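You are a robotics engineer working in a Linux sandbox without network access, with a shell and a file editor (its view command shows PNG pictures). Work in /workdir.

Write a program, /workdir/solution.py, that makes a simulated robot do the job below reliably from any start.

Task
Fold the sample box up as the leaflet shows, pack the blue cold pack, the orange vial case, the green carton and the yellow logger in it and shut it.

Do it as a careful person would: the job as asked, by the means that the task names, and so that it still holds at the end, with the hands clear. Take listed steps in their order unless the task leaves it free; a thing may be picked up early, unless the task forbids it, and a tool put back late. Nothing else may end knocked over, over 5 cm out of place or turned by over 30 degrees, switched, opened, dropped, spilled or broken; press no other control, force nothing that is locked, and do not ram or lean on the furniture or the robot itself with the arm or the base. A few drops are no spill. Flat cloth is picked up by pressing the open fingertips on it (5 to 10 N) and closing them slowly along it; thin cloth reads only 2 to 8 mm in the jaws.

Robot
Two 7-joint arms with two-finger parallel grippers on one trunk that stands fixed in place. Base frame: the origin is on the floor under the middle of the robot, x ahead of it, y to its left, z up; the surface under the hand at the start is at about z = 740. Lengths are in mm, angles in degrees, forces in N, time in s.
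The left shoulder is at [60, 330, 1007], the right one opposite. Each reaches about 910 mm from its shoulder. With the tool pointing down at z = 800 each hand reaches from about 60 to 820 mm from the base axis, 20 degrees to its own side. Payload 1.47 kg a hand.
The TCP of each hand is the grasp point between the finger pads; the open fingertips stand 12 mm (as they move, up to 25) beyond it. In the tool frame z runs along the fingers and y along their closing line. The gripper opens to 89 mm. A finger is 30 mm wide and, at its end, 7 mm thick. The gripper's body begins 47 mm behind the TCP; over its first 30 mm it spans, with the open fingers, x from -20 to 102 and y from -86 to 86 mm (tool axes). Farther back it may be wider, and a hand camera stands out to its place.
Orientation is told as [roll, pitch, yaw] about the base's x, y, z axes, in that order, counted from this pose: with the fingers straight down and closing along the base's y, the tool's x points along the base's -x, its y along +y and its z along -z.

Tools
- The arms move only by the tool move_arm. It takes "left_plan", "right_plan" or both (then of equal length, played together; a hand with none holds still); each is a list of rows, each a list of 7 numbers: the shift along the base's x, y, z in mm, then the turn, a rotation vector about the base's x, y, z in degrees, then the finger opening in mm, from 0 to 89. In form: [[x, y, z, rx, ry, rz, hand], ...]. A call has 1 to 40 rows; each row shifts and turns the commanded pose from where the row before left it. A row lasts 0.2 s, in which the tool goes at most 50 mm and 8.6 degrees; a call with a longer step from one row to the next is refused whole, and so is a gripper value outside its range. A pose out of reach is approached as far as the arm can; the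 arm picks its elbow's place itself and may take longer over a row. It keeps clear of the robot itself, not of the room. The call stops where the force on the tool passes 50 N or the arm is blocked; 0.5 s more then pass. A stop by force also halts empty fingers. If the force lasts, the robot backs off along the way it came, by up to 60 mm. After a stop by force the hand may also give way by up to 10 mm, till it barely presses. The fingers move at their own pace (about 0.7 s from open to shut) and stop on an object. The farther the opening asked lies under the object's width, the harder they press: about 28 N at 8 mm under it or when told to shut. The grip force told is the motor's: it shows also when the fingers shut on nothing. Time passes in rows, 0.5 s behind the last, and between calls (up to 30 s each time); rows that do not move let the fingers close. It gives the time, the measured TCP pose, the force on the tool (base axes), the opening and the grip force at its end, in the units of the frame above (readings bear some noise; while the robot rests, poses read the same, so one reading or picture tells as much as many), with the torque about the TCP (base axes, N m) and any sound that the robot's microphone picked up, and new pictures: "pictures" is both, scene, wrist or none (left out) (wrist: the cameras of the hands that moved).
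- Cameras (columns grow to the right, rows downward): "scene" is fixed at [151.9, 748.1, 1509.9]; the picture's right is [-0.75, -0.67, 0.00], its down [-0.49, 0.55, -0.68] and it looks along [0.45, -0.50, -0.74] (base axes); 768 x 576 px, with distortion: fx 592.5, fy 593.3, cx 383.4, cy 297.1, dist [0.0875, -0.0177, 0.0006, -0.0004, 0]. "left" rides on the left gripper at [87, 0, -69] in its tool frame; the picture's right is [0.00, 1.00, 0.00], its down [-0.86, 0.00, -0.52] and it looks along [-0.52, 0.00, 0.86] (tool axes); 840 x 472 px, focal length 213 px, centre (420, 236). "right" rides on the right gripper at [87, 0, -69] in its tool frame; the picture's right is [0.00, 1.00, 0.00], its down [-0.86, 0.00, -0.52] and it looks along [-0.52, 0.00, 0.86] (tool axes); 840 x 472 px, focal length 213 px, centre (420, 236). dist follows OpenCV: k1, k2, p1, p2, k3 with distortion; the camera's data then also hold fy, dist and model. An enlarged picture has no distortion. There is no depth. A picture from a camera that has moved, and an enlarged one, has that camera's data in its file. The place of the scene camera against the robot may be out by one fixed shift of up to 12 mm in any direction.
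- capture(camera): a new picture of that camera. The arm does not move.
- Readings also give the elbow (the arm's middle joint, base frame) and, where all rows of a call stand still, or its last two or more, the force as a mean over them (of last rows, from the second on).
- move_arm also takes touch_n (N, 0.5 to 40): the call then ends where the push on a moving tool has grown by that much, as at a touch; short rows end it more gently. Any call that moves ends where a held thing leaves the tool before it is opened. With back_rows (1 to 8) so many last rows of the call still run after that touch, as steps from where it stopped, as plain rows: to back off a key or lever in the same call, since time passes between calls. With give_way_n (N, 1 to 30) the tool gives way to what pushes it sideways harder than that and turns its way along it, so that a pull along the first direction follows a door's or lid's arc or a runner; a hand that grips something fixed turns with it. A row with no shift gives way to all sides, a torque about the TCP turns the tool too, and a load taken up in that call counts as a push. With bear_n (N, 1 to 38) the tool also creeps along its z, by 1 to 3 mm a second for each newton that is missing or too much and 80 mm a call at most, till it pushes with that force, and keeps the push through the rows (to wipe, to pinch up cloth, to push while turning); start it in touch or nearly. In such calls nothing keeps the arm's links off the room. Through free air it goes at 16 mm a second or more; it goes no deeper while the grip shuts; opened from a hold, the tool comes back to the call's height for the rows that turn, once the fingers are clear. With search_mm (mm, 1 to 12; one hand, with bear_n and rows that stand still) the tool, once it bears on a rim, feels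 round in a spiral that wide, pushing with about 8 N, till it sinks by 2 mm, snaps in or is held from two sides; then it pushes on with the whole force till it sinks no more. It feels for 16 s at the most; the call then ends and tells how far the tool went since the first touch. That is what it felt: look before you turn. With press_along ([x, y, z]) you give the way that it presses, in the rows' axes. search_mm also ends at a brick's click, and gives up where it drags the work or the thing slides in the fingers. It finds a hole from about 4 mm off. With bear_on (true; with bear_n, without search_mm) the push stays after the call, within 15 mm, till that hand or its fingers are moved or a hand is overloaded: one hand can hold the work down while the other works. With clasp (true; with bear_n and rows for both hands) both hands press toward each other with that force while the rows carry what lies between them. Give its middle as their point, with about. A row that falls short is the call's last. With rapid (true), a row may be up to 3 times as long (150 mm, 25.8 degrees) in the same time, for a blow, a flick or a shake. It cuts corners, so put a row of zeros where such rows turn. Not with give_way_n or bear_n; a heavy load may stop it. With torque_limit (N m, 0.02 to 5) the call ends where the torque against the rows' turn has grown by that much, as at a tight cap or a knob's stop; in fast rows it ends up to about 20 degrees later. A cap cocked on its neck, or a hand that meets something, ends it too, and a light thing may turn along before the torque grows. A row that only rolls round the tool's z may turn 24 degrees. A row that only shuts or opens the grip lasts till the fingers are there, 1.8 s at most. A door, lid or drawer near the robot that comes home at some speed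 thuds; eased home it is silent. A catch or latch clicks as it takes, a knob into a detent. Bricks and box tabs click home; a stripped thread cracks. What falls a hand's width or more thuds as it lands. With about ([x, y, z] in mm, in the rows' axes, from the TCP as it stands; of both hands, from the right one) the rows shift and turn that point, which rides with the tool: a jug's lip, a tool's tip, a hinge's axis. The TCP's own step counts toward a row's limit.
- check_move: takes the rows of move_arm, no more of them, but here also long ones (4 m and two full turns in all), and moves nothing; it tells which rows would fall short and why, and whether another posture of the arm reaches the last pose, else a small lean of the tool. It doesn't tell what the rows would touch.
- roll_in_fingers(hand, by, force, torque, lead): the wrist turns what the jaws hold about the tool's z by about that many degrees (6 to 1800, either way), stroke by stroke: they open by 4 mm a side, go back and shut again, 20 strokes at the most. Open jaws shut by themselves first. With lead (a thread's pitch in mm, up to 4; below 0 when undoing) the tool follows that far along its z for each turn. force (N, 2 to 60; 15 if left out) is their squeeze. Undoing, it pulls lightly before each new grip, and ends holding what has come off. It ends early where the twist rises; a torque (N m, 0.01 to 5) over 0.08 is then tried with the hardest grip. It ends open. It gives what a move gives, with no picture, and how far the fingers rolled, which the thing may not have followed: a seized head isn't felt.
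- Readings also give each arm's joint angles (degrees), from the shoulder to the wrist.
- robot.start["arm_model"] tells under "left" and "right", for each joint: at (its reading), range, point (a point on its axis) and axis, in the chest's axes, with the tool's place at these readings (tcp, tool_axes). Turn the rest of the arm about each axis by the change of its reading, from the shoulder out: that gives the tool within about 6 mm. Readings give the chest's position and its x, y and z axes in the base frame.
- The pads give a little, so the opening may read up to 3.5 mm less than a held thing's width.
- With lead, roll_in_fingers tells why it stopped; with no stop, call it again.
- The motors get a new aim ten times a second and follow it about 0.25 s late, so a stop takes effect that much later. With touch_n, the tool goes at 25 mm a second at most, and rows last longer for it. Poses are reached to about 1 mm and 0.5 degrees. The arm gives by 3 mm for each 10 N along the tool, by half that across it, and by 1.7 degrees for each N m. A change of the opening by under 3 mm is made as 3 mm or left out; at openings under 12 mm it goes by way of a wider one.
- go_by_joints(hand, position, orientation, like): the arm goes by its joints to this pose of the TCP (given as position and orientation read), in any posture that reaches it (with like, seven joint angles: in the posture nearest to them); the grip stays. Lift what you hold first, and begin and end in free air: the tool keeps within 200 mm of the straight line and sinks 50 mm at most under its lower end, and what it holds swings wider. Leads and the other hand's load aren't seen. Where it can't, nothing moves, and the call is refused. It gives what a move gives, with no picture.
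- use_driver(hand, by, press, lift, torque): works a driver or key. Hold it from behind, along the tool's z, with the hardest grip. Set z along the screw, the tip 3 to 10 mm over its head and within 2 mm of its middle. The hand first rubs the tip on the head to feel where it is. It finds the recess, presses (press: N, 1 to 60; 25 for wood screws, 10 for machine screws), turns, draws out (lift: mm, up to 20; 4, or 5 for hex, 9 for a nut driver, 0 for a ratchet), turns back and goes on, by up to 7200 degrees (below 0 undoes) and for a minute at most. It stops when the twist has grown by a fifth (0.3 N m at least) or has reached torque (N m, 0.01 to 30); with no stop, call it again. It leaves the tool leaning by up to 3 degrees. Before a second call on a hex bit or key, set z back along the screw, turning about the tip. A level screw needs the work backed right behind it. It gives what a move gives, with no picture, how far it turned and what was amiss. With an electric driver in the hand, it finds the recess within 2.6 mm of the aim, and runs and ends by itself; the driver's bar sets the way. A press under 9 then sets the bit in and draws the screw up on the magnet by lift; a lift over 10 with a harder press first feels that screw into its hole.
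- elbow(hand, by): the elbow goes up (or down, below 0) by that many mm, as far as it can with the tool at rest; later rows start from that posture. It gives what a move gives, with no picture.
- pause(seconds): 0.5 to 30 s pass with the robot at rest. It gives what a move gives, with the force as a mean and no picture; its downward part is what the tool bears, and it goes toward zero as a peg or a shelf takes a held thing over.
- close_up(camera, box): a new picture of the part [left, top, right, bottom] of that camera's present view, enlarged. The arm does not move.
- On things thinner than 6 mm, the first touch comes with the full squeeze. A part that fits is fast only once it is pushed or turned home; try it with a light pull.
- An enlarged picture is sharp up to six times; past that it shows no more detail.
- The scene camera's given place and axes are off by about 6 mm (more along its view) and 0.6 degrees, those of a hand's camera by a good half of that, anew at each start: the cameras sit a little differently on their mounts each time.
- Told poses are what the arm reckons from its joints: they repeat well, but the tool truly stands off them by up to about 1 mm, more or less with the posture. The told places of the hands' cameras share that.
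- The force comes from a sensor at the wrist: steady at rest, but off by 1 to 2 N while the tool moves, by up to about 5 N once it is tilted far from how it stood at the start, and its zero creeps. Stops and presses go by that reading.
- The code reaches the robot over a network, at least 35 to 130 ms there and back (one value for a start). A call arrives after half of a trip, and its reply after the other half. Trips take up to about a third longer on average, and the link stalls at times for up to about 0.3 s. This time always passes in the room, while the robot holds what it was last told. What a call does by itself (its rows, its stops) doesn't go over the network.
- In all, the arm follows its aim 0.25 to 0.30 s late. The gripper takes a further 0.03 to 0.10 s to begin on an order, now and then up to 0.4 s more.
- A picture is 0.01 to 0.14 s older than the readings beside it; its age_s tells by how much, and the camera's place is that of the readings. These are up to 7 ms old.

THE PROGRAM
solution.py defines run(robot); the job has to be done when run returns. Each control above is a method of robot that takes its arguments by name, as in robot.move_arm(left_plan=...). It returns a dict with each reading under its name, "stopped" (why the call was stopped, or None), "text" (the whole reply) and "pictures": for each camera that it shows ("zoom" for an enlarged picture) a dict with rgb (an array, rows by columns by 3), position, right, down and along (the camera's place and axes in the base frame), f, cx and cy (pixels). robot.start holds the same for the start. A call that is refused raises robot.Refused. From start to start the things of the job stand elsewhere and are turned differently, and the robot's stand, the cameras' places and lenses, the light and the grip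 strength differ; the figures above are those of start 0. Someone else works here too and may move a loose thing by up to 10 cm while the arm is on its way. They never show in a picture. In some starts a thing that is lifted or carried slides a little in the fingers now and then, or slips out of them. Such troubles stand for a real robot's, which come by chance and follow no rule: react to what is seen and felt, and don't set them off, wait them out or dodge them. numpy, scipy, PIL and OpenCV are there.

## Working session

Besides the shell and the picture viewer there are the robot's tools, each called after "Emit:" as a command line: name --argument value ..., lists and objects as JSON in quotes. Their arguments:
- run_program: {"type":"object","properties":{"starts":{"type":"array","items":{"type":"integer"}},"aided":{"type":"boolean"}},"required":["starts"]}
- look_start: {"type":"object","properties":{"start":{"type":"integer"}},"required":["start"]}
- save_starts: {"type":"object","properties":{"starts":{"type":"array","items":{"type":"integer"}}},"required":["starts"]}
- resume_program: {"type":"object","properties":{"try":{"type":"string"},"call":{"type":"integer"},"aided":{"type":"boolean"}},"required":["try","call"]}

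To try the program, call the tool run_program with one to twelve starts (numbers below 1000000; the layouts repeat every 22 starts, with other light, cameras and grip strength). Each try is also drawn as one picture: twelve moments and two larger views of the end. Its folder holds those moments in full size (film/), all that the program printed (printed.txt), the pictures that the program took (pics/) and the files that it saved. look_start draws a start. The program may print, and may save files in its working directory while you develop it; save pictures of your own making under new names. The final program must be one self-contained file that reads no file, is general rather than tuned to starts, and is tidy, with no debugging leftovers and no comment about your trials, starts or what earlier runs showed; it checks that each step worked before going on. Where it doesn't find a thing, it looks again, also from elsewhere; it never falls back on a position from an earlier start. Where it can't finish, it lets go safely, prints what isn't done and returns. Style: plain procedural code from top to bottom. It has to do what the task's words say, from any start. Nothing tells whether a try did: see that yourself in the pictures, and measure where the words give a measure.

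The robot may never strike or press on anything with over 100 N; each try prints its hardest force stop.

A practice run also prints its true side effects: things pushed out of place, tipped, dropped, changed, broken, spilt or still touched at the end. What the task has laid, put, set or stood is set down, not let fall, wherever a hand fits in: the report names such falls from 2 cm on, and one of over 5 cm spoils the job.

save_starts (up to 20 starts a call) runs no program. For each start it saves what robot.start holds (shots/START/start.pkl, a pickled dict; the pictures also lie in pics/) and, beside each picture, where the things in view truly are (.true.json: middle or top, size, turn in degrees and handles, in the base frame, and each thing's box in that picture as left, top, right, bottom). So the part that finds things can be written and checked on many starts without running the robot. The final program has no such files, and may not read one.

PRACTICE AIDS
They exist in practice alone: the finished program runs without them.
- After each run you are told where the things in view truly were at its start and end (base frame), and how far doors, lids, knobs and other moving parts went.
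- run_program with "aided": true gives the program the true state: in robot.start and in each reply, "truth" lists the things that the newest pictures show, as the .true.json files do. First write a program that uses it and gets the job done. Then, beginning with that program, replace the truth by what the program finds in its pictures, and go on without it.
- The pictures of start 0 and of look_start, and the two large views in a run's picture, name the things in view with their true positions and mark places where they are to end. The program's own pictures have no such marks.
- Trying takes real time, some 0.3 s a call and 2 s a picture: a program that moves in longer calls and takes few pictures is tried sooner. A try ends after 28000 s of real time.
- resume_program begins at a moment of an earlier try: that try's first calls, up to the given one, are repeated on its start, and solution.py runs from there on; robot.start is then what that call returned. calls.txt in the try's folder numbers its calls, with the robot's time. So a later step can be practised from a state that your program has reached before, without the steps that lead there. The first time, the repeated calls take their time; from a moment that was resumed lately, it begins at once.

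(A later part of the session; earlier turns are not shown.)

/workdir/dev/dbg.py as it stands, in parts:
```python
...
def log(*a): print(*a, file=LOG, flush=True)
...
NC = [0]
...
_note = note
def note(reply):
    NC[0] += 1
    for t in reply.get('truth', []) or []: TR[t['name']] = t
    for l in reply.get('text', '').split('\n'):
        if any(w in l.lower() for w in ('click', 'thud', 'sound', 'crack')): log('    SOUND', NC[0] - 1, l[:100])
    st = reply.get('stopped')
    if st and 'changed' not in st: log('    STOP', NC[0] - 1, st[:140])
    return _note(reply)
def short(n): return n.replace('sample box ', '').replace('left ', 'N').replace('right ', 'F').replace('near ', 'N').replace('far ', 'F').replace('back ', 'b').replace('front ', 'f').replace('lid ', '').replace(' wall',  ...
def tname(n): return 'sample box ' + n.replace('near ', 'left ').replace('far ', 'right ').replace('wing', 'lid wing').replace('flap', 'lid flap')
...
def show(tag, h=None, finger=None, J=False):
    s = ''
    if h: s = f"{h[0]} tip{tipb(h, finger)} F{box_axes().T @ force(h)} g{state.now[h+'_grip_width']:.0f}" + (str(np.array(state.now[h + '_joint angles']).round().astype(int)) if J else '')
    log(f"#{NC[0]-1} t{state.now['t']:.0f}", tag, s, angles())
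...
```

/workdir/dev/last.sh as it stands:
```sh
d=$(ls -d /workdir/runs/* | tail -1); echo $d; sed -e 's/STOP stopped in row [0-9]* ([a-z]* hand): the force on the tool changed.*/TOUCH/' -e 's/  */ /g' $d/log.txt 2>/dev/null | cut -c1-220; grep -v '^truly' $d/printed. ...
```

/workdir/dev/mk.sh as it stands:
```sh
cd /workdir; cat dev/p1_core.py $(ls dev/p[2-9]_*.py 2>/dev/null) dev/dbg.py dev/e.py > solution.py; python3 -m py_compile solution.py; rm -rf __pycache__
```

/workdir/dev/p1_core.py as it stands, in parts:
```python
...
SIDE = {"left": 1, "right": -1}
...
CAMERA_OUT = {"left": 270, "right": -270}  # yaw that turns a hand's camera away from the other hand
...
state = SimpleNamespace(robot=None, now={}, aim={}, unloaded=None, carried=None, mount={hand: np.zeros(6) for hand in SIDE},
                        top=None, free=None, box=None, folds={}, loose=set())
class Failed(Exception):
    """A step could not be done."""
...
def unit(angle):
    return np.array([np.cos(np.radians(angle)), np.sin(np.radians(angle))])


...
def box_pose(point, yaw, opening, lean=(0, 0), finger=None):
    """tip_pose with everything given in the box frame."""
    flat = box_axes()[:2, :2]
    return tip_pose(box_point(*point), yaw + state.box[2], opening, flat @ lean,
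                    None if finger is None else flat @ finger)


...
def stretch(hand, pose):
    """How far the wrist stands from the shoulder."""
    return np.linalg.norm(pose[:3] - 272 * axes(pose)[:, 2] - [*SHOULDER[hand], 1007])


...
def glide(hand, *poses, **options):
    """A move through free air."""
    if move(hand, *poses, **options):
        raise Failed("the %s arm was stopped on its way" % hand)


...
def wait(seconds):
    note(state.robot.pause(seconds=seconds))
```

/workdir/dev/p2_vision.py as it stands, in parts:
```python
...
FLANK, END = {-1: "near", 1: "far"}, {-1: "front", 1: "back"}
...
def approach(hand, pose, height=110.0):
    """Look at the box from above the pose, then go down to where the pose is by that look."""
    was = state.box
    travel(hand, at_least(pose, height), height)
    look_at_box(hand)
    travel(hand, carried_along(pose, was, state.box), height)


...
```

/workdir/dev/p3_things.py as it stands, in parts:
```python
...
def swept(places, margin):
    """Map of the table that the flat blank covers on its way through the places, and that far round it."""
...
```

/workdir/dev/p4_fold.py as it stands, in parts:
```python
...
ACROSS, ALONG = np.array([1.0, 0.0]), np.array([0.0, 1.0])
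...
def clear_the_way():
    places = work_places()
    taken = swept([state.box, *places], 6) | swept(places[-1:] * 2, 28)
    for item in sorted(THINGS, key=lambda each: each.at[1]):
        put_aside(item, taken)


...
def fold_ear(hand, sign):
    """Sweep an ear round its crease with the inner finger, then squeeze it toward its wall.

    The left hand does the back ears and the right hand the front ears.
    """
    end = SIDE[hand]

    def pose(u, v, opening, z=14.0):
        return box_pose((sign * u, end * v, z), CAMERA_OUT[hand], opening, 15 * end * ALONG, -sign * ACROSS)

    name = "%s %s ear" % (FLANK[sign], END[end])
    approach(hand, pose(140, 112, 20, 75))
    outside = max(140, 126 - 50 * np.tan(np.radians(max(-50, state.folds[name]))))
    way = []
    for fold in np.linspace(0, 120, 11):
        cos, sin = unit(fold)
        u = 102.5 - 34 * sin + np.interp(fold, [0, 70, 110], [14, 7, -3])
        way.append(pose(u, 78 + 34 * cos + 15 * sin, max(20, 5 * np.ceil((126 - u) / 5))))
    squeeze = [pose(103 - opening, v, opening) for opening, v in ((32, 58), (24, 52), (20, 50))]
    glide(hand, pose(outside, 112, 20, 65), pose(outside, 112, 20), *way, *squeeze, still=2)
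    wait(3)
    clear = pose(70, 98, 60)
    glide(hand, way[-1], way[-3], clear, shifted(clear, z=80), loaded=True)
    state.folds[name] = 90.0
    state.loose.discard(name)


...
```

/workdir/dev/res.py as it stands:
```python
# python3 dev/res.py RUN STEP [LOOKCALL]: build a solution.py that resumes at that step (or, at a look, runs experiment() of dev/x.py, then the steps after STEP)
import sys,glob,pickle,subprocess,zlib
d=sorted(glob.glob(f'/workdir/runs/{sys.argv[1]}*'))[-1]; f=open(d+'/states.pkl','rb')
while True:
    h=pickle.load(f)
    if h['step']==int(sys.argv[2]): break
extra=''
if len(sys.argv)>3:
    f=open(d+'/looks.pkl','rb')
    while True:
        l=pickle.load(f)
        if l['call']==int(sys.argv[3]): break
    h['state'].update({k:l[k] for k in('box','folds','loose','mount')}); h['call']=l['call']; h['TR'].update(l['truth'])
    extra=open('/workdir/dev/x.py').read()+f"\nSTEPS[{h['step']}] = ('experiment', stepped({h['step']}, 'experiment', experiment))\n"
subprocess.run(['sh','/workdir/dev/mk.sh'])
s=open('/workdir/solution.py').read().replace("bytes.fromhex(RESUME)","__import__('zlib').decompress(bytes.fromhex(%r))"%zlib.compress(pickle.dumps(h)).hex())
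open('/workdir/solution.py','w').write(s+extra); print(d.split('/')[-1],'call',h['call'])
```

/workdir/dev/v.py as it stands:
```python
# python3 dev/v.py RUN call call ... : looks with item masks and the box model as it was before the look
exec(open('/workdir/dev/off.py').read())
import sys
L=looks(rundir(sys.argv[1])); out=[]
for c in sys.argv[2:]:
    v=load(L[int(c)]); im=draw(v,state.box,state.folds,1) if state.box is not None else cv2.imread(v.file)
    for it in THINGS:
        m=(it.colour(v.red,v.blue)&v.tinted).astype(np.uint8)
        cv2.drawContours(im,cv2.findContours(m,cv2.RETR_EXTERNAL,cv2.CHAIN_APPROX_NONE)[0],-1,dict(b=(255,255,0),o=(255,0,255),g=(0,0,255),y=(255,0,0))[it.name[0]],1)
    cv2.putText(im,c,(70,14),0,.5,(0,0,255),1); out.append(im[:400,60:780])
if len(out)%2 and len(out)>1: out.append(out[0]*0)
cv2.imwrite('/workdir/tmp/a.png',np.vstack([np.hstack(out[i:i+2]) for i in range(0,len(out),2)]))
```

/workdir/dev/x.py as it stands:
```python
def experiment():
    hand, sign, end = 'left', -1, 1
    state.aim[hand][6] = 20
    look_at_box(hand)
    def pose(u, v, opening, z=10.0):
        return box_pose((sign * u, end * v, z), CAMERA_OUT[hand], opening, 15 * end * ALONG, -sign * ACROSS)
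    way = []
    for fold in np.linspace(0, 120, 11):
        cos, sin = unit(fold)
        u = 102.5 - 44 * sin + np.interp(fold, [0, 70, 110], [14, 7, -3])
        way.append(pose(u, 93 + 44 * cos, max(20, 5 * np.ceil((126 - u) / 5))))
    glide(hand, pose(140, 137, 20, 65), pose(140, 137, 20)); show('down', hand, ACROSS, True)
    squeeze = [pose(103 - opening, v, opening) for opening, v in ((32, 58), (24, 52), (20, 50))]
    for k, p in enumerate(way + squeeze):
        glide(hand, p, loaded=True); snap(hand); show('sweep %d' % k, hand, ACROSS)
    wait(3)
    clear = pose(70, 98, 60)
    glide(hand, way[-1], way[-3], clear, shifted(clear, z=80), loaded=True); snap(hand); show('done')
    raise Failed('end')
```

```bash
cd /workdir && python3 - <<'E'
s=open('dev/p4_fold.py').read()
old=s[s.index("    def pose(u, v, opening, z=14.0):"):s.index("    wait(3)\n    clear")]
new='''    def pose(u, v, opening, z=10.0):
        return box_pose((sign * u, end * v, z), CAMERA_OUT[hand], opening, 15 * end * ALONG, -sign * ACROSS)

    name = "%s %s ear" % (FLANK[sign], END[end])
    approach(hand, pose(140, 137, 20, 75))
    outside = max(140, 126 - 59 * np.sin(np.radians(state.folds[name])))
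    way = []
    for fold in np.linspace(0, 120, 11):
        cos, sin = unit(fold)
        u = 102.5 - 44 * sin + np.interp(fold, [0, 70, 110], [14, 7, -3])
        way.append(pose(u, 93 + 44 * cos, max(20, 5 * np.ceil((126 - u) / 5))))
    squeeze = [pose(103 - opening, v, opening) for opening, v in ((32, 58), (24, 52), (20, 50))]
    glide(hand, pose(outside, 137, 20, 65), pose(outside, 137, 20), *way, *squeeze, still=2)
'''
s=s.replace(old,new).replace("swept(places[-1:] * 2, 28)","swept(places[-1:] * 2, 40)")
open('dev/p4_fold.py','w').write(s)
E
python3 dev/res.py 037 4
```

```text
037_start2 call 73
```

Emit:
resume_program --try "037_start2" --call 73 --aided true

```text
start 2: the program ran to its end; ended at 261 s after 38 calls; force stops 0; side effects: none; picture: runs/040_start2/film.png
truly, at the start (base frame, mm): sample box middle [575.0, 99.0, 741.0], turned 14.0 degrees; blue cold pack middle [610.0, -240.0, 750.0], turned -127.0 degrees; sample box inside top [575.0, 101.0, 743.0], turned 14.0 degrees; orange vial case middle [466.0, -117.0, 751.0], turned 153.0 degrees; green carton middle [722.0, -162.0, 751.0], turned -172.0 degrees; yellow logger middle [777.0, -251.0, 749.0], turned -8.0 degrees; sample box left back ear middle [425.0, 173.0, 741.0], turned to 0.0 degrees (shut 90.0, open 0.0); sample box left side middle [451.0, 69.0, 741.0], turned to 0.0 degrees (shut 90.0, open 0.0); sample box back wall middle [550.0, 204.0, 741.0], turned to -0.0 degrees (shut 90.0, open 0.0); sample box left lid wing middle [410.0, 280.0, 741.0], turned to 0.0 degrees (shut 90.0, open 0.0); sample box lid middle [525.0, 304.0, 741.0], turned to -0.0 degrees (shut 90.0, open 0.0); sample box left front ear middle [477.0, -36.0, 741.0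], turned to -0.0 degrees (shut 90.0, open 0.0); sample box front wall middle [601.0, -6.0, 741.0], turned to -0.0 degrees (shut 90.0, open 0.0); sample box wall top middle [609.0, -35.0, 741.0], turned to -0.0 degrees (shut 90.0, open 0.0); sample box right back ear middle [674.0, 234.0, 741.0], turned to 0.0 degrees (shut 90.0, open 0.0); sample box lid flap middle [501.0, 400.0, 741.0], turned to 0.0 degrees (shut 90.0, open 0.0)
truly, at the end (base frame, mm): sample box middle [547.0, 230.0, 742.0], turned 0.0 degrees; blue cold pack middle [610.0, -240.0, 750.0], turned -127.0 degrees; sample box inside top [547.0, 232.0, 743.0], turned 0.0 degrees; orange vial case middle [466.0, -117.0, 751.0], turned 153.0 degrees; sample box right back ear middle [625.0, 309.0, 773.0], turned to 88.9 degrees (shut 90.0, open 0.0); sample box left back ear middle [470.0, 307.0, 772.0], turned to 92.7 degrees (shut 90.0, open 0.0); sample box back wall middle [547.0, 338.0, 742.0], turned to 0.0 degrees (shut 90.0, open 0.0); sample box right side middle [654.0, 230.0, 768.0], turned to 79.0 degrees (shut 90.0, open 0.0); sample box left side middle [442.0, 230.0, 768.0], turned to 81.3 degrees (shut 90.0, open 0.0); sample box left front ear middle [438.0, 122.0, 767.0], turned to -6.7 degrees (shut 90.0, open 0.0); sample box lid middle [547.0, 441.0, 742.0], turned to -0.0 degrees (shut 90.0, open 0.0); sample box front wall middle [547.0, 122.0, 742.0], turned to 0.0 degrees (shut 90.0, open 0.0); sample box right front ear middle [654.0, 122.0, 767.0], turned to -1.2 degrees (shut 90.0, open 0.0); sample box right lid wing middle [664.0, 445.0, 742.0], turned to 0.4 degrees (shut 90.0, open 0.0); sample box left lid wing middle [429.0, 444.0, 742.0], turned to 0.0 degrees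 (shut 90.0, open 0.0); sample box wall top middle [547.0, 92.0, 742.0], turned to -0.0 degrees (shut 90.0, open 0.0)
truly, parts that move: sample box left back ear turns from 90 (shut) to 0 (open) degrees: 0 at the start, -17.9 to 160.9 on the way, 92.7 at the end; sample box left side turns from 90 (shut) to 0 (open) degrees: 0 at the start, 0 to 142.6 on the way, 81.3 at the end; sample box back wall turns from 90 (shut) to 0 (open) degrees: -0 at the start, -0 to -0 on the way, 0 at the end; sample box left lid wing turns from 90 (shut) to 0 (open) degrees: 0 at the start, 0 to 0 on the way, 0 at the end; sample box lid turns from 90 (shut) to 0 (open) degrees: -0 at the start, -0 to -0 on the way, -0 at the end; sample box left front ear turns from 90 (shut) to 0 (open) degrees: -0 at the start, -18 to -0 on the way, -6.7 at the end; sample box front wall turns from 90 (shut) to 0 (open) degrees: -0 at the start, -0 to -0 on the way, 0 at the end; sample box wall top turns from 90 (shut) to 0 (open) degrees: -0 at the start, -0 to -0 on the way, -0 at the end
Stopped: the box does not look as it should by now. Not done: fold the ears in; fold the front wall over; fold the lid's wings and flap; raise the back wall; pack the things; shut the lid.
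```

```bash
cd /workdir && sh dev/last.sh
```

```text
/workdir/runs/040_start2
 look#76 l ok n141/164 a[0 0] err[0.5 1.2 0.2] FbE1/-1 FfE-1/-1 FS76/82 NbE-3 NfE-6/-7 NS88/85
 look#82 l ok n206/230 a[0 0] err[-2.4 -0. 0.3] FfE-4/-1 FS85/83 NbE-5/-7 NfE-6/-7 NS76/85
 STOP 87 stopped in row 3 (right hand): the held thing left the tool; the commanded pose is now the measured one
 look#90 l ok n194/237 a[0 0] err[ 0.4 -0. 0.6] FfE0/-1 FS86/83 NfE-9 NS85/84
#93 t234 hold l tip[ 2.6 57.3 5.9] F[-12.2 0.2 34.5] g32 NbE93 NfE-7 NS84 FbE91 FfE-1 FS83
 look#95 r ok n231/260 a[0 5] err[ 2.1 -1.8 0.3] FfE0/-1 FS79/83 NfE-9 NS85/84
 look#101 r BAD n207/231 a[ 0 3843] err[ 0.2 -0.1 0.2] FS87/83 NfE-4/-7 NS77/84
 look#101 r BAD n210/244 a[ 0 3951] err[ 0. -0.1 0.2] FS87/83 NfE-4/-7 NS77/84
 look#101 r BAD n207/231 a[ 0 3843] err[ 0.2 -0.1 0.2] FS87/83 NfE-4/-7 NS77/84
 look#103 r BAD n208/239 a[ 0 2621] err[0.3 0.2 0.2] FS85/83 NfE-4/-7 NS80/84
 look#103 r BAD n209/239 a[ 0 2621] err[0.3 0.2 0.2] FS85/83 NfE-4/-7 NS80/84
 look#103 r BAD n208/239 a[ 0 2621] err[0.3 0.2 0.2] FS85/83 NfE-4/-7 NS80/84
 look#105 r BAD n242/275 a[ 0 2014] err[0.7 0.3 0.2] FS84/83 NfE-4/-7 NS81/84
 look#105 r BAD n242/275 a[ 0 2014] err[0.7 0.3 0.2] FS84/83 NfE-4/-7 NS81/84
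 look#105 r BAD n242/275 a[ 0 2014] err[0.7 0.3 0.2] FS84/83 NfE-4/-7 NS81/84
FAILED look_at_box:445 < approach:452 < fold_ear:853 < fold_ears:876 the box does not look as it should by now
 STOP 108 stopped in row 3 (left hand): the held thing left the tool; the commanded pose is now the measured one
Stopped: the box does not look as it should by now. Not done: fold the ears in; fold the front wall over; fold the lid's wings and flap; raise the back wall; pack the things; shut the lid.
```

```bash
cd /workdir && python3 dev/v.py 040 95 101; cat runs/040_start2/calls.txt | tail -20 | cut -c1-250
```

```text
92 232.9 s move_arm
93 234.5 s move_arm
94 237.7 s move_arm
95 237.8 s capture
96 239.6 s move_arm
97 240.4 s move_arm
98 244.1 s pause
99 245.7 s move_arm
100 248.0 s move_arm
101 248.1 s capture
102 249.9 s move_arm
103 250.0 s capture
104 251.7 s move_arm
105 251.8 s capture
106 253.7 s move_arm
107 255.6 s move_arm
108 256.6 s move_arm
109 257.8 s move_arm
110 259.8 s move_arm
111 260.6 s move_arm
```

View /workdir/tmp/a.png

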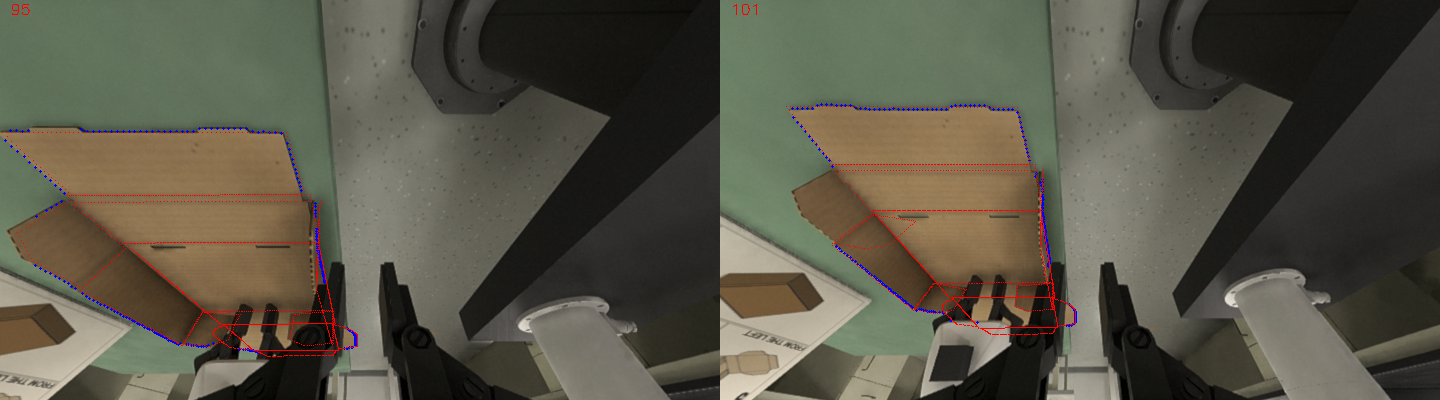

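View /workdir/runs/040_start2/film.png

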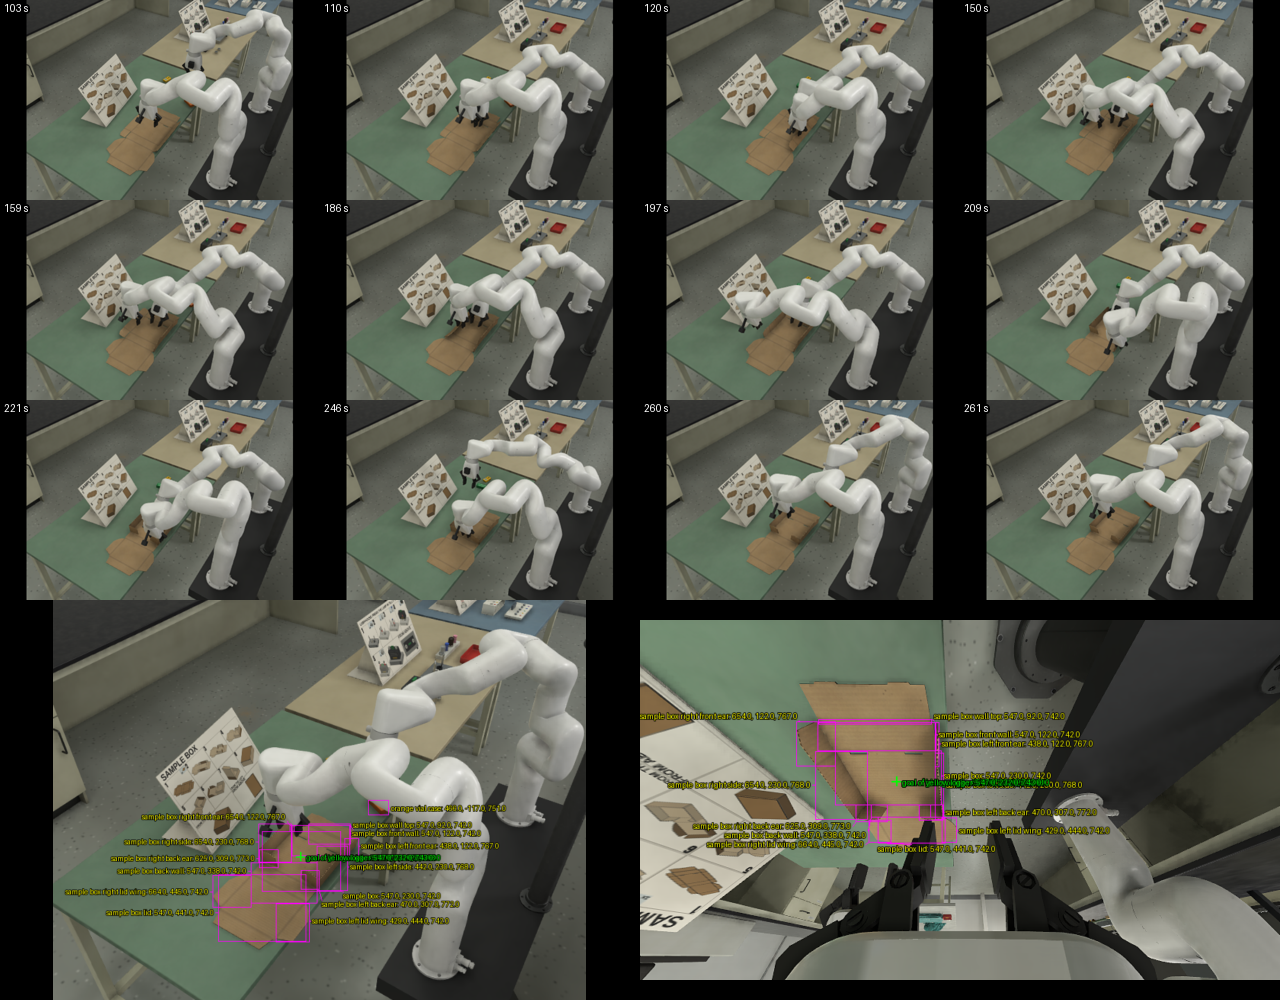

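```bash
cd /workdir && tail -42 runs/040_start2/calls.txt | head -26 | cut -c1-200 | tr '\n' ';'; echo; cat runs/040_start2/log.txt | sed -n 1,8p | cut -c1-200; ls runs/040_start2; cat runs/040_start2/printed.txt | grep -v '^truly' | head
```

```text
70 186.3 s pause;71 189.4 s move_arm;72 191.4 s move_arm;73 191.5 s capture;74 193.0 s move_arm;75 194.4 s move_arm;76 194.5 s capture;77 196.6 s move_arm;78 201.0 s move_arm;79 204.7 s pause;80 206.3 s move_arm;81 209.1 s move_arm;82 209.2 s capture;83 210.4 s move_arm;84 215.6 s move_arm;85 219.2 s pause;86 220.9 s move_arm;87 222.1 s move_arm;88 225.3 s move_arm;89 227.5 s move_arm;90 227.6 s capture;91 229.8 s move_arm;92 232.9 s move_arm;93 234.5 s move_arm;94 237.7 s move_arm;95 237.8 s capture;
  look#76 l ok n141/164 a[0 0] err[0.5 1.2 0.2] FbE1/-1 FfE-1/-1 FS76/82 NbE-3 NfE-6/-7 NS88/85
  look#82 l ok n206/230 a[0 0] err[-2.4 -0.   0.3] FfE-4/-1 FS85/83 NbE-5/-7 NfE-6/-7 NS76/85
    STOP 87 stopped in row 3 (right hand): the held thing left the tool; the commanded pose is now the measured one
  look#90 l ok n194/237 a[0 0] err[ 0.4 -0.   0.6] FfE0/-1 FS86/83 NfE-9 NS85/84
#93 t234 hold  l tip[ 2.6 57.3  5.9] F[-12.2   0.2  34.5] g32 NbE93 NfE-7 NS84 FbE91 FfE-1 FS83
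  look#95 r ok n231/260 a[0 5] err[ 2.1 -1.8  0.3] FfE0/-1 FS79/83 NfE-9 NS85/84
  look#101 r BAD n207/231 a[   0 3843] err[ 0.2 -0.1  0.2] FS87/83 NfE-4/-7 NS77/84
  look#101 r BAD n210/244 a[   0 3951] err[ 0.  -0.1  0.2] FS87/83 NfE-4/-7 NS77/84
calls.txt
film
film.png
log.txt
looks.pkl
pics
printed.txt
solution.py
states.pkl
Stopped: the box does not look as it should by now. Not done: fold the ears in; fold the front wall over; fold the lid's wings and flap; raise the back wall; pack the things; shut the lid.
```

```bash
cd /workdir && cat > dev/x.py <<'E'
def experiment():
    global note
    n0 = note
    def note2(reply):
        log('   TEXT', repr(reply['stopped']), ' | '.join(l[:160] for l in reply['text'].split('\n') if not re.match(r'(left|right|chest)[_ ]', l))[:500], reply.get('right_position'))
        return n0(reply)
    note = note2
    state.aim['right'][6] = 20
    fold_ear('right', 1)
    raise Failed('end')
E
python3 dev/res.py 040 4 95
```

```text
040_start2 call 95
```

Emit:
resume_program --try "040_start2" --call 95 --aided true

```text
start 2: the program ran to its end; ended at 252 s after 10 calls; force stops 0; side effects: none; picture: runs/041_start2/film.png
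truly, at the start (base frame, mm): sample box middle [575.0, 99.0, 741.0], turned 14.0 degrees; blue cold pack middle [610.0, -240.0, 750.0], turned -127.0 degrees; sample box inside top [575.0, 101.0, 743.0], turned 14.0 degrees; orange vial case middle [466.0, -117.0, 751.0], turned 153.0 degrees; green carton middle [722.0, -162.0, 751.0], turned -172.0 degrees; yellow logger middle [777.0, -251.0, 749.0], turned -8.0 degrees; sample box left back ear middle [425.0, 173.0, 741.0], turned to 0.0 degrees (shut 90.0, open 0.0); sample box left side middle [451.0, 69.0, 741.0], turned to 0.0 degrees (shut 90.0, open 0.0); sample box back wall middle [550.0, 204.0, 741.0], turned to -0.0 degrees (shut 90.0, open 0.0); sample box left lid wing middle [410.0, 280.0, 741.0], turned to 0.0 degrees (shut 90.0, open 0.0); sample box lid middle [525.0, 304.0, 741.0], turned to -0.0 degrees (shut 90.0, open 0.0); sample box left front ear middle [477.0, -36.0, 741.0], turned to -0.0 degrees (shut 90.0, open 0.0); sample box front wall middle [601.0, -6.0, 741.0], turned to -0.0 degrees (shut 90.0, open 0.0); sample box wall top middle [609.0, -35.0, 741.0], turned to -0.0 degrees (shut 90.0, open 0.0); sample box right back ear middle [674.0, 234.0, 741.0], turned to 0.0 degrees (shut 90.0, open 0.0); sample box lid flap middle [501.0, 400.0, 741.0], turned to 0.0 degrees (shut 90.0, open 0.0)
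truly, at the end (base frame, mm): sample box middle [546.0, 230.0, 742.0], turned 0.0 degrees; sample box inside top [546.0, 232.0, 743.0], turned 0.0 degrees; orange vial case middle [466.0, -117.0, 751.0], turned 153.0 degrees; yellow logger middle [736.0, -258.0, 749.0], turned -14.0 degrees; sample box left back ear middle [470.0, 306.0, 771.0], turned to 93.3 degrees (shut 90.0, open 0.0); sample box right back ear middle [621.0, 309.0, 772.0], turned to 88.7 degrees (shut 90.0, open 0.0); sample box back wall middle [545.0, 338.0, 742.0], turned to -0.0 degrees (shut 90.0, open 0.0); sample box left side middle [441.0, 230.0, 768.0], turned to 84.3 degrees (shut 90.0, open 0.0); sample box right front ear middle [651.0, 123.0, 768.0], turned to -1.2 degrees (shut 90.0, open 0.0); sample box right side middle [650.0, 230.0, 768.0], turned to 82.6 degrees (shut 90.0, open 0.0); sample box lid middle [545.0, 441.0, 741.0], turned to 0.0 degrees (shut 90.0, open 0.0); sample box inner wall middle [546.0, 62.0, 742.0], turned to -0.0 degrees (shut 90.0, open 0.0); sample box front wall middle [546.0, 122.0, 742.0], turned to 0.0 degrees (shut 90.0, open 0.0); sample box wall top middle [546.0, 92.0, 742.0], turned to -0.0 degrees (shut 90.0, open 0.0); sample box left front ear middle [438.0, 122.0, 768.0], turned to -6.7 degrees (shut 90.0, open 0.0); sample box left lid wing middle [428.0, 444.0, 742.0], turned to 0.0 degrees (shut 90.0, open 0.0)
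truly, parts that move: sample box left back ear turns from 90 (shut) to 0 (open) degrees: 0 at the start, -6.7 to 160.9 on the way, 93.3 at the end; sample box left side turns from 90 (shut) to 0 (open) degrees: 0 at the start, 0 to 85 on the way, 84.3 at the end; sample box back wall turns from 90 (shut) to 0 (open) degrees: -0 at the start, -0 to -0 on the way, -0 at the end; sample box left lid wing turns from 90 (shut) to 0 (open) degrees: 0 at the start, 0 to 0 on the way, 0 at the end; sample box lid turns from 90 (shut) to 0 (open) degrees: -0 at the start, -0 to -0 on the way, 0 at the end; sample box left front ear turns from 90 (shut) to 0 (open) degrees: -0 at the start, -6.7 to -0 on the way, -6.7 at the end; sample box front wall turns from 90 (shut) to 0 (open) degrees: -0 at the start, -0 to -0 on the way, 0 at the end; sample box wall top turns from 90 (shut) to 0 (open) degrees: -0 at the start, -0 to -0 on the way, -0 at the end
Stopped: end. Not done: experiment; fold the front wall over; fold the lid's wings and flap; raise the back wall; pack the things; shut the lid.
```

```bash
cd /workdir && cat runs/041*/log.txt | cut -c1-700
```

```text
   TEXT None t: 239.4 [688.2, 80.7, 852.0]
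   TEXT None taken None
  look#97 r ok n225/256 a[ 0 50] err[ 2.4 -1.7  0.3] FfE-0/-1 FS80/83 NfE-9 NS85/84
   TEXT None t: 240.7 [688.4, 80.8, 851.9]
   TEXT None t: 241.7 [690.2, 80.9, 844.1]
   TEXT None t: 245.3 [690.2, 80.8, 844.0]
   TEXT None t: 247.1 [696.8, 34.4, 918.9]
FAILED experiment:1155 end
   TEXT None t: 248.2 [697.0, 34.0, 918.7]
   TEXT None t: 249.7 [697.2, 34.3, 918.6]
   TEXT None t: 251.4 [696.3, 33.9, 919.2]
   TEXT None t: 252.4 [695.7, 32.9, 939.6]
```

```bash
cd /workdir && grep -h "==" runs/037_start2/log.txt | cut -c1-200; grep -h "hold\|look" runs/037_start2/log.txt | cut -c1-150; grep -rn "short" runs/*/log.txt runs/*/printed.txt | head -5 | cut -c1-400
```

```text
#73 t191 == 3 raise the sides (89s) box[548.2 236.8   1. ]  NbE-7 NfE-7 NS85 FbE-1 FfE-1 FS82
  look#51 r ok n262/267 a[0 0] err[ 0.8 -0.3  0.1] NS49/51
#54 t112 hold  r tip[  2.8 -47.8   9.5] F[-8.5 -9.1 31.8] g53 NS51
  look#60 l ok n185/216 a[0 0] err[-0.5 -0.4  0.3] NbE-6/-7 NfE-8/-7 NS85/85
  look#63 l ok n173/201 a[0 0] err[-0.6 -1.   0.4] NbE-4/-7 NfE-6/-7 NS91/85
  look#73 l ok n165/210 a[0 0] err[ 0.2 -0.2  0.3] FbE-1/-1 FfE-1/-1 FS86/82 NbE-7/-7 NfE-8/-7 NS85/85
  look#76 l ok n163/181 a[0 0] err[-0.3 -0.2  0.1] FbE1/-1 FfE-1/-1 FS75/82 NbE-3 NfE-7/-7 NS85/85
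  look#82 l ok n199/231 a[0 0] err[-2.5 -0.5  0.3] FfE-4/-1 FS84/82 NbE-4/-7 NfE-7/-7 NS76/85
  look#90 l BAD n179/216 a[   0 1405] err[-0.3 -1.5  0.4] FfE-1 FS84/82 NfE-8/-7 NS87/85
  look#90 l BAD n180/215 a[   0 1405] err[-0.3 -1.5  0.4] FfE-1 FS84/82 NfE-8/-7 NS87/85
  look#90 l BAD n179/216 a[   0 1405] err[-0.3 -1.5  0.4] FfE-1 FS84/82 NfE-8/-7 NS87/85
  look#92 l ok n212/235 a[  0 829] err[-0.3 -1.3  0.4] FfE-3/-1 FS84/82 NfE-8/-7 NS87/85
#95 t233 hold  l tip[ 3.  57.7  5.9] F[-11.4  -1.3  34.4] g33 f1 NbE4 NfE-7 NS85 FbE91 FfE-1 FS82
  look#97 r BAD n247/289 a[ 45 944] err[ 2.2 -0.9  0.2] FfE-0/-1 FS80/82 NfE-10 NS87/85
  look#97 r ok n236/270 a[ 45 879] err[ 2.2 -0.8  0.2] FfE-1/-1 FS80/82 NfE-13 NS86/85
  look#103 r BAD n220/241 a[   0 3721] err[1.  1.  0.3] FS86/82 NfE-5/-7 NS77/85
  look#103 r BAD n220/241 a[   0 3721] err[1.  1.  0.3] FS86/82 NfE-5/-7 NS77/85
  look#103 r BAD n220/241 a[   0 3721] err[1.  1.  0.3] FS86/82 NfE-5/-7 NS77/85
  look#105 r BAD n212/231 a[   0 2591] err[1.2 1.  0.3] FS84/82 NfE-5/-7 NS80/85
  look#105 r BAD n214/240 a[   0 2591] err[1.1 1.  0.3] FS84/82 NfE-6/-7 NS81/85
  look#105 r BAD n212/231 a[   0 2591] err[1.2 1.  0.3] FS84/82 NfE-5/-7 NS80/85
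  look#107 r BAD n260/290 a[   0 1978] err[0.6 0.7 0.2] FS85/82 NfE-6/-7 NS82/85
  look#107 r BAD n260/290 a[   0 1978] err[0.6 0.7 0.2] FS85/82 NfE-6/-7 NS82/85
  look#107 r BAD n260/290 a[   0 1978] err[0.6 0.7 0.2] FS85/82 NfE-6/-7 NS82/85
FAILED look_at_box:445 < approach:452 < fold_ear:853 < fold_ears:876 the box does not look as it should by now
```

```bash
cd /workdir && python3 - <<'E'
s=open('dev/p4_fold.py').read()
s=s.replace('''    end = SIDE[hand]

    def pose(u, v, opening, z=10.0):
        return box_pose((sign * u, end * v, z), CAMERA_OUT[hand], opening, 15 * end * ALONG, -sign * ACROSS)
''','''    end = SIDE[hand]
    lean = 15 * end * ALONG - (6 if sign > end else 0) * ACROSS

    def pose(u, v, opening, z=10.0):
        return box_pose((sign * u, end * v, z), CAMERA_OUT[hand], opening, lean, -sign * ACROSS)
''')
open('dev/p4_fold.py','w').write(s)
s=open('dev/dbg.py').read()
s=s.replace("    return _note(reply)\n","""    extra = [l for l in reply.get('text', '').split('\\n') if not re.match(r'(left|right|chest)[_ ](pos|ori|ft_|tor|grip|fing|joint|elbow|axes)|t: |taken|stopped|heard|$', l)]
    if extra and NC[0] > 1 and 'stopped' in reply and not st: log('    TEXT', NC[0] - 1, ' | '.join(extra)[:200])
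    return _note(reply)
_move = move
def move(hand, *poses, **k):
    far = max([stretch(hand, p) for p in poses], default=0)
    if far > 712: log(f'    FAR {NC[0]} {hand} {far:.0f}', [x.name for x in traceback.extract_stack()[-4:-1]])
    return _move(hand, *poses, **k)
""")
open('dev/dbg.py','w').write(s)
E
cat > dev/x.py <<'E'
def experiment():
    state.aim['right'][6] = 20
    for sign in (1, -1):
        fold_ear('right', sign); show('ear')
E
python3 dev/res.py 040 4 95
```

```text
040_start2 call 95
```

Emit:
resume_program --try "040_start2" --call 95 --aided true

```text
start 2: the program ran to its end; ended at 391 s after 76 calls; force stops 2, the hardest at 62 N; side effects: none; picture: runs/042_start2/film.png
truly, at the start (base frame, mm): sample box middle [575.0, 99.0, 741.0], turned 14.0 degrees; blue cold pack middle [610.0, -240.0, 750.0], turned -127.0 degrees; sample box inside top [575.0, 101.0, 743.0], turned 14.0 degrees; orange vial case middle [466.0, -117.0, 751.0], turned 153.0 degrees; green carton middle [722.0, -162.0, 751.0], turned -172.0 degrees; yellow logger middle [777.0, -251.0, 749.0], turned -8.0 degrees; sample box left back ear middle [425.0, 173.0, 741.0], turned to 0.0 degrees (shut 90.0, open 0.0); sample box left side middle [451.0, 69.0, 741.0], turned to 0.0 degrees (shut 90.0, open 0.0); sample box back wall middle [550.0, 204.0, 741.0], turned to -0.0 degrees (shut 90.0, open 0.0); sample box left lid wing middle [410.0, 280.0, 741.0], turned to 0.0 degrees (shut 90.0, open 0.0); sample box lid middle [525.0, 304.0, 741.0], turned to -0.0 degrees (shut 90.0, open 0.0); sample box left front ear middle [477.0, -36.0, 741.0], turned to -0.0 degrees (shut 90.0, open 0.0); sample box front wall middle [601.0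, -6.0, 741.0], turned to -0.0 degrees (shut 90.0, open 0.0); sample box wall top middle [609.0, -35.0, 741.0], turned to -0.0 degrees (shut 90.0, open 0.0); sample box right back ear middle [674.0, 234.0, 741.0], turned to 0.0 degrees (shut 90.0, open 0.0); sample box lid flap middle [501.0, 400.0, 741.0], turned to 0.0 degrees (shut 90.0, open 0.0)
truly, at the end (base frame, mm): sample box middle [556.0, 282.0, 741.0], turned 2.0 degrees; blue cold pack middle [610.0, -240.0, 750.0], turned -127.0 degrees; sample box inside top [556.0, 283.0, 743.0], turned 2.0 degrees; orange vial case middle [466.0, -117.0, 751.0], turned 153.0 degrees; green carton middle [722.0, -162.0, 751.0], turned -172.0 degrees; yellow logger middle [736.0, -258.0, 749.0], turned -14.0 degrees; sample box inner wall middle [559.0, 187.0, 817.0], turned to 1.5 degrees (shut 90.0, open 0.0); sample box wall top middle [559.0, 174.0, 790.0], turned to 54.6 degrees (shut 90.0, open 0.0); sample box front wall middle [559.0, 186.0, 764.0], turned to 59.0 degrees (shut 90.0, open 0.0); sample box right front ear middle [634.0, 207.0, 771.0], turned to 93.0 degrees (shut 90.0, open 0.0); sample box left front ear middle [484.0, 203.0, 770.0], turned to 92.2 degrees (shut 90.0, open 0.0); sample box right side middle [661.0, 285.0, 768.0], turned to 82.9 degrees (shut 90.0, open 0.0); sample box left side middle [453.0, 279.0, 768.0], turned to 85.3 degrees (shut 90.0, open 0.0); sample box left lid wing middle [433.0, 493.0, 742.0], turned to 0.0 degrees (shut 90.0, open 0.0); sample box left back ear middle [480.0, 356.0, 770.0], turned to 93.0 degrees (shut 90.0, open 0.0); sample box lid middle [550.0, 493.0, 741.0], turned to -0.0 degrees (shut 90.0, open 0.0)
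truly, parts that move: sample box left back ear turns from 90 (shut) to 0 (open) degrees: 0 at the start, 0 to 106.7 on the way, 93 at the end; sample box left side turns from 90 (shut) to 0 (open) degrees: 0 at the start, 0 to 89.8 on the way, 85.3 at the end; sample box back wall turns from 90 (shut) to 0 (open) degrees: -0 at the start, -0 to 0.2 on the way, -0 at the end; sample box left lid wing turns from 90 (shut) to 0 (open) degrees: 0 at the start, 0 to 0 on the way, 0 at the end; sample box lid turns from 90 (shut) to 0 (open) degrees: -0 at the start, -0.1 to -0 on the way, -0 at the end; sample box left front ear turns from 90 (shut) to 0 (open) degrees: -0 at the start, -6.7 to 160.8 on the way, 92.2 at the end; sample box front wall turns from 90 (shut) to 0 (open) degrees: -0 at the start, -0 to 104.4 on the way, 59 at the end; sample box wall top turns from 90 (shut) to 0 (open) degrees: -0 at the start, -1 to 97.9 on the way, 54.6 at the end
Stopped: the box does not look as it should by now. Not done: fold the front wall over; fold the lid's wings and flap; raise the back wall; pack the things; shut the lid.
```

```bash
cd /workdir && sh dev/last.sh
```

```text
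/workdir/runs/042_start2
 TEXT 96 left_still pressing with: 34
 look#97 r ok n239/255 a[0 6] err[ 2.2 -1.8 0.4] FfE0/-1 FS77/83 NfE-8 NS86/84
 TEXT 98 left_still pressing with: 34
 TEXT 99 left_mean force: [-9.36, -0.14, 33.09] | left_still pressing with: 34 | right_mean force: [2.96, -2.75, 0.71]
 TEXT 100 left_mean force: [-9.08, 0.01, 33.01] | left_still pressing with: 34 | right_mean force: [2.99, -2.2, 0.92]
 TEXT 101 left_still pressing with: 34
#101 t250 ear NbE93 NfE-7 NS84 FbE91 FfE93 FS83
 TEXT 102 left_still pressing with: 34
 look#103 r ok n235/284 a[0 0] err[0.2 0.2 0. ] FS86/83 NfE-4/-7 NS78/84
 TEXT 104 left_still pressing with: 34
 TEXT 105 left_mean force: [-6.65, -0.5, 33.35] | left_still pressing with: 34 | right_mean force: [0.35, 0.03, 0.36]
 TEXT 106 left_mean force: [-6.46, -0.46, 33.23] | left_still pressing with: 34 | right_mean force: [0.37, 0.38, 0.1]
 TEXT 107 left_still pressing with: 34
#107 t264 ear NbE93 NfE93 NS85 FbE91 FfE93 FS83
#107 t264 == 4 experiment (33s) box[547.2 230.2 0. ] NbE93 NfE93 NS85 FbE91 FfE93 FS83
 TEXT 108 left_mean force: [5.61, -1.83, 27.59] | left_still pressing with: 34 | right_mean force: [-0.29, 0.54, -0.06]
 TEXT 109 left_still pressing with: 34
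 look#110 r ok n130/170 a[0 0] err[0.9 0.4 0.1] FS66/62 NS69/66
 TEXT 111 left_still pressing with: 34
 TEXT 113 left_mean force: [3.3, -2.96, 33.03] | left_still pressing with: 34 | right_mean force: [-3.74, -7.2, 4.92]
 TEXT 114 left_mean force: [3.14, -3.91, 33.11] | left_still pressing with: 34 | right_mean force: [0.07, 0.05, 0.36]
 TEXT 115 left_still pressing with: 34
 TEXT 116 left_mean force: [-0.24, -7.86, 32.48] | left_still pressing with: 34 | right_mean force: [0.11, 0.02, 0.2]
 TEXT 117 left_still pressing with: 34
 look#118 r ok n150/198 a[54 0] err[-0.1 0.1 0.2] FS64/63 NS75/69
 TEXT 119 left_still pressing with: 34
 STOP 121 stopped in row 7 (left hand): the force on the tool passed its limit at 62 N (the readings are from after the stop); the commanded pose is n
 TEXT 122 left_mean force: [-10.86, 3.66, 31.76] | left_still pressing with: 34 | right_mean force: [0.09, 0.1, 0.29] | stops so far: 1, the hardest at 62 N
 TEXT 123 left_still pressing with: 34 | stops so far: 1, the hardest at 62 N
 look#124 r ok n137/178 a[1 0] err[ 0.7 -0.6 0.3] FS67/67 NS76/72
 TEXT 125 left_still pressing with: 34 | stops so far: 1, the hardest at 62 N
 TEXT 127 left_mean force: [-8.62, 3.29, 33.64] | left_still pressing with: 34 | right_mean force: [-1.47, -6.18, 2.7] | stops so far: 1, the hardest at 62 N
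 TEXT 128 left_mean force: [-7.37, 3.74, 33.07] | left_still pressing with: 34 | right_mean force: [0.1, -5.09, 2.89] | stops so far: 1, the hardest at 62 N
 TEXT 129 left_still pressing with: 34 | stops so far: 1, the hardest at 62 N
#129 t301 pry f r tip[ -0.1 -143.8 75.8] F[-0.2 0.3 0.5] g89 f9 NbE93 NfE92 NS72 FbE91 FfE93 FS67
 TEXT 130 left_mean force: [-6.99, 3.49, 32.86] | left_still pressing with: 34 | right_mean force: [-0.32, -1.05, 0.19] | stops so far: 1, the hardest at 62 N
#130 t305 push_up f r tip[ -0.3 -65.6 100. ] F[-0.9 -1.1 0. ] g31 f85 inner6 NbE93 NfE92 NS72 FbE91 FfE93 FS67 top7
 TEXT 131 left_mean force: [-6.78, 3.38, 32.65] | left_still pressing with: 34 | right_mean force: [0.17, -0.94, -0.2] | stops so far: 1, the hardest at 62 N
 TEXT 132 left_still pressing with: 34 | stops so far: 1, the hardest at 62 N
 TEXT 133 left_still pressing with: 34 | stops so far: 1, the hardest at 62 N
 TEXT 134 left_still pressing with: 34 | stops so far: 1, the hardest at 62 N
 TEXT 135 left_still pressing with: 34 | stops so far: 1, the hardest at 62 N
 TEXT 136 left_still pressing with: 34 | stops so far: 1, the hardest at 62 N
 TEXT 137 left_still pressing with: 34 | stops so far: 1, the hardest at 62 N
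 STOP 138 stopped in row 3 (right hand): the arm was blocked (hand on the other arm); the commanded pose is now the measured one
 STOP 139 stopped in row 12 (right hand): the force on the tool passed its limit at 51 N (the readings are from after the stop) (hand on the other arm
 STOP 140 stopped in row 14 (right hand): the held thing left the tool; the commanded pose is now the measured one
 STOP 141 stopped in row 14 (right hand): the arm was blocked (hand on the other arm); the commanded pose is now the measured one
 STOP 142 stopped in row 14 (right hand): the held thing left the tool; the commanded pose is now the measured one
 STOP 143 stopped in row 14 (right hand): the arm was blocked (hand on something outside); the commanded pose is now the measured one
 STOP 144 stopped in row 14 (right hand): the arm was blocked; the commanded pose is now the measured one
 STOP 145 stopped in row 16 (right hand): the arm was blocked; the commanded pose is now the measured one
 TEXT 146 left_mean force: [0.03, 0.36, 1.72] | right_mean force: [0.35, -1.36, 2.25] | stops so far: 7, the hardest at 62 N
 TEXT 147 stops so far: 7, the hardest at 62 N
#147 t358 roll_inner_wall f r tip[ 12.5 -63.6 69.4] F[-0.6 -0.8 1.2] g30 f88 inner4 NbE93 NfE93 NS86 FbE91 FfE95 FS85 top68
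 TEXT 148 stops so far: 7, the hardest at 62 N
 TEXT 150 left_mean force: [0.12, 0.34, -0.16] | right_mean force: [-2.34, -0.11, 11.76] | stops so far: 7, the hardest at 62 N
 TEXT 151 stops so far: 7, the hardest at 62 N
 TEXT 152 stops so far: 7, the hardest at 62 N
 TEXT 154 left_mean force: [0.07, 0.24, 0.04] | right_mean force: [-2.39, -1.24, 12.21] | stops so far: 7, the hardest at 62 N
 TEXT 155 stops so far: 7, the hardest at 62 N
 FAR 156 right 746 ['press_tabs_home', 'travel', 'glide']
 TEXT 156 right hand out of reach, approached as far as the arm can: row 3 (row 3: the arm is stretched; short by 24.0 mm and 0.0 degrees) | stops so far: 7, the hardest at 62 N
 FAR 157 right 725 ['close_front', 'press_tabs_home', 'touch']
 TEXT 158 left_mean force: [-0.05, 0.21, -0.05] | right_mean force: [-2.49, -2.57, 10.62] | stops so far: 7, the hardest at 62 N
 FAR 159 right 727 ['press_tabs_home', 'rise', 'glide']
 TEXT 159 stops so far: 7, the hardest at 62 N
 TEXT 160 stops so far: 7, the hardest at 62 N
 FAR 161 right 747 ['close_front', 'travel', 'glide']
 TEXT 161 right hand out of reach, approached as far as the arm can: row 2 (row 2: the arm is stretched; short by 33.0 mm and 0.0 degrees) | stops so far: 7, the hardest at 62 N
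 look#162 r BAD n170/215 a[ 0 2683] err[ 0.4 -17. 0.2] 
 look#162 r BAD n170/215 a[ 0 2683] err[ 0.4 -17. 0.2] 
 look#162 r BAD n170/215 a[ 0 2683] err[ 0.4 -17. 0.2] 
 FAR 163 right 737 ['close_front', 'look_at_box', 'glide']
 TEXT 163 right hand out of reach, approached as far as the arm can: row 1 (row 1: the arm is stretched; short by 9.0 mm and 0.0 degrees) | stops so far: 7, the hardest at 62 N
 look#164 r BAD n156/259 a[ 151 3821] err[ 1. -28.4 0. ] 
 look#164 r BAD n156/259 a[ 151 3821] err[ 1. -28.4 0. ] 
 look#164 r BAD n156/259 a[ 151 3821] err[ 1. -28.4 0. ] 
 FAR 165 right 738 ['close_front', 'look_at_box', 'glide']
 TEXT 165 right hand out of reach, approached as far as the arm can: row 1 (row 1: the arm is stretched; short by 15.0 mm and 0.0 degrees) | stops so far: 7, the hardest at 62 N
 look#166 r BAD n174/260 a[ 164 4173] err[ 0.8 -27.6 0.1] 
 look#166 r BAD n174/260 a[ 164 4173] err[ 0.8 -27.6 0.1] 
 look#166 r BAD n174/260 a[ 164 4173] err[ 0.8 -27.6 0.1] 
 FAR 167 right 739 ['close_front', 'look_at_box', 'glide']
 TEXT 167 right hand out of reach, approached as far as the arm can: row 1 (row 1: the arm is stretched; short by 9.0 mm and 0.0 degrees) | stops so far: 7, the hardest at 62 N
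FAILED look_at_box:445 < close_front:917 the box does not look as it should by now
 TEXT 168 left_mean force: [0.05, 0.33, 0.12] | right_mean force: [0.15, -0.3, -0.24] | stops so far: 7, the hardest at 62 N
 TEXT 169 left_mean force: [0.07, 0.15, -0.03] | right_mean force: [0.18, -0.33, -0.26] | stops so far: 7, the hardest at 62 N
 FAR 170 right 728 ['run', 'let_go', 'grip']
 TEXT 170 left_mean force: [0.07, 0.13, -0.06] | right_mean force: [0.16, -0.36, -0.25] | stops so far: 7, the hardest at 62 N
 FAR 171 right 740 ['run', 'run', 'let_go']
 TEXT 171 right hand out of reach, approached as far as the arm can: row 1 (row 1: the arm is stretched; short by 17.0 mm and 0.0 degrees) | stops so far: 7, the hardest at 62 N
Stopped: the box does not look as it should by now. Not done: fold the front wall over; fold the lid's wings and flap; raise the back wall; pack the things; shut the lid.
```

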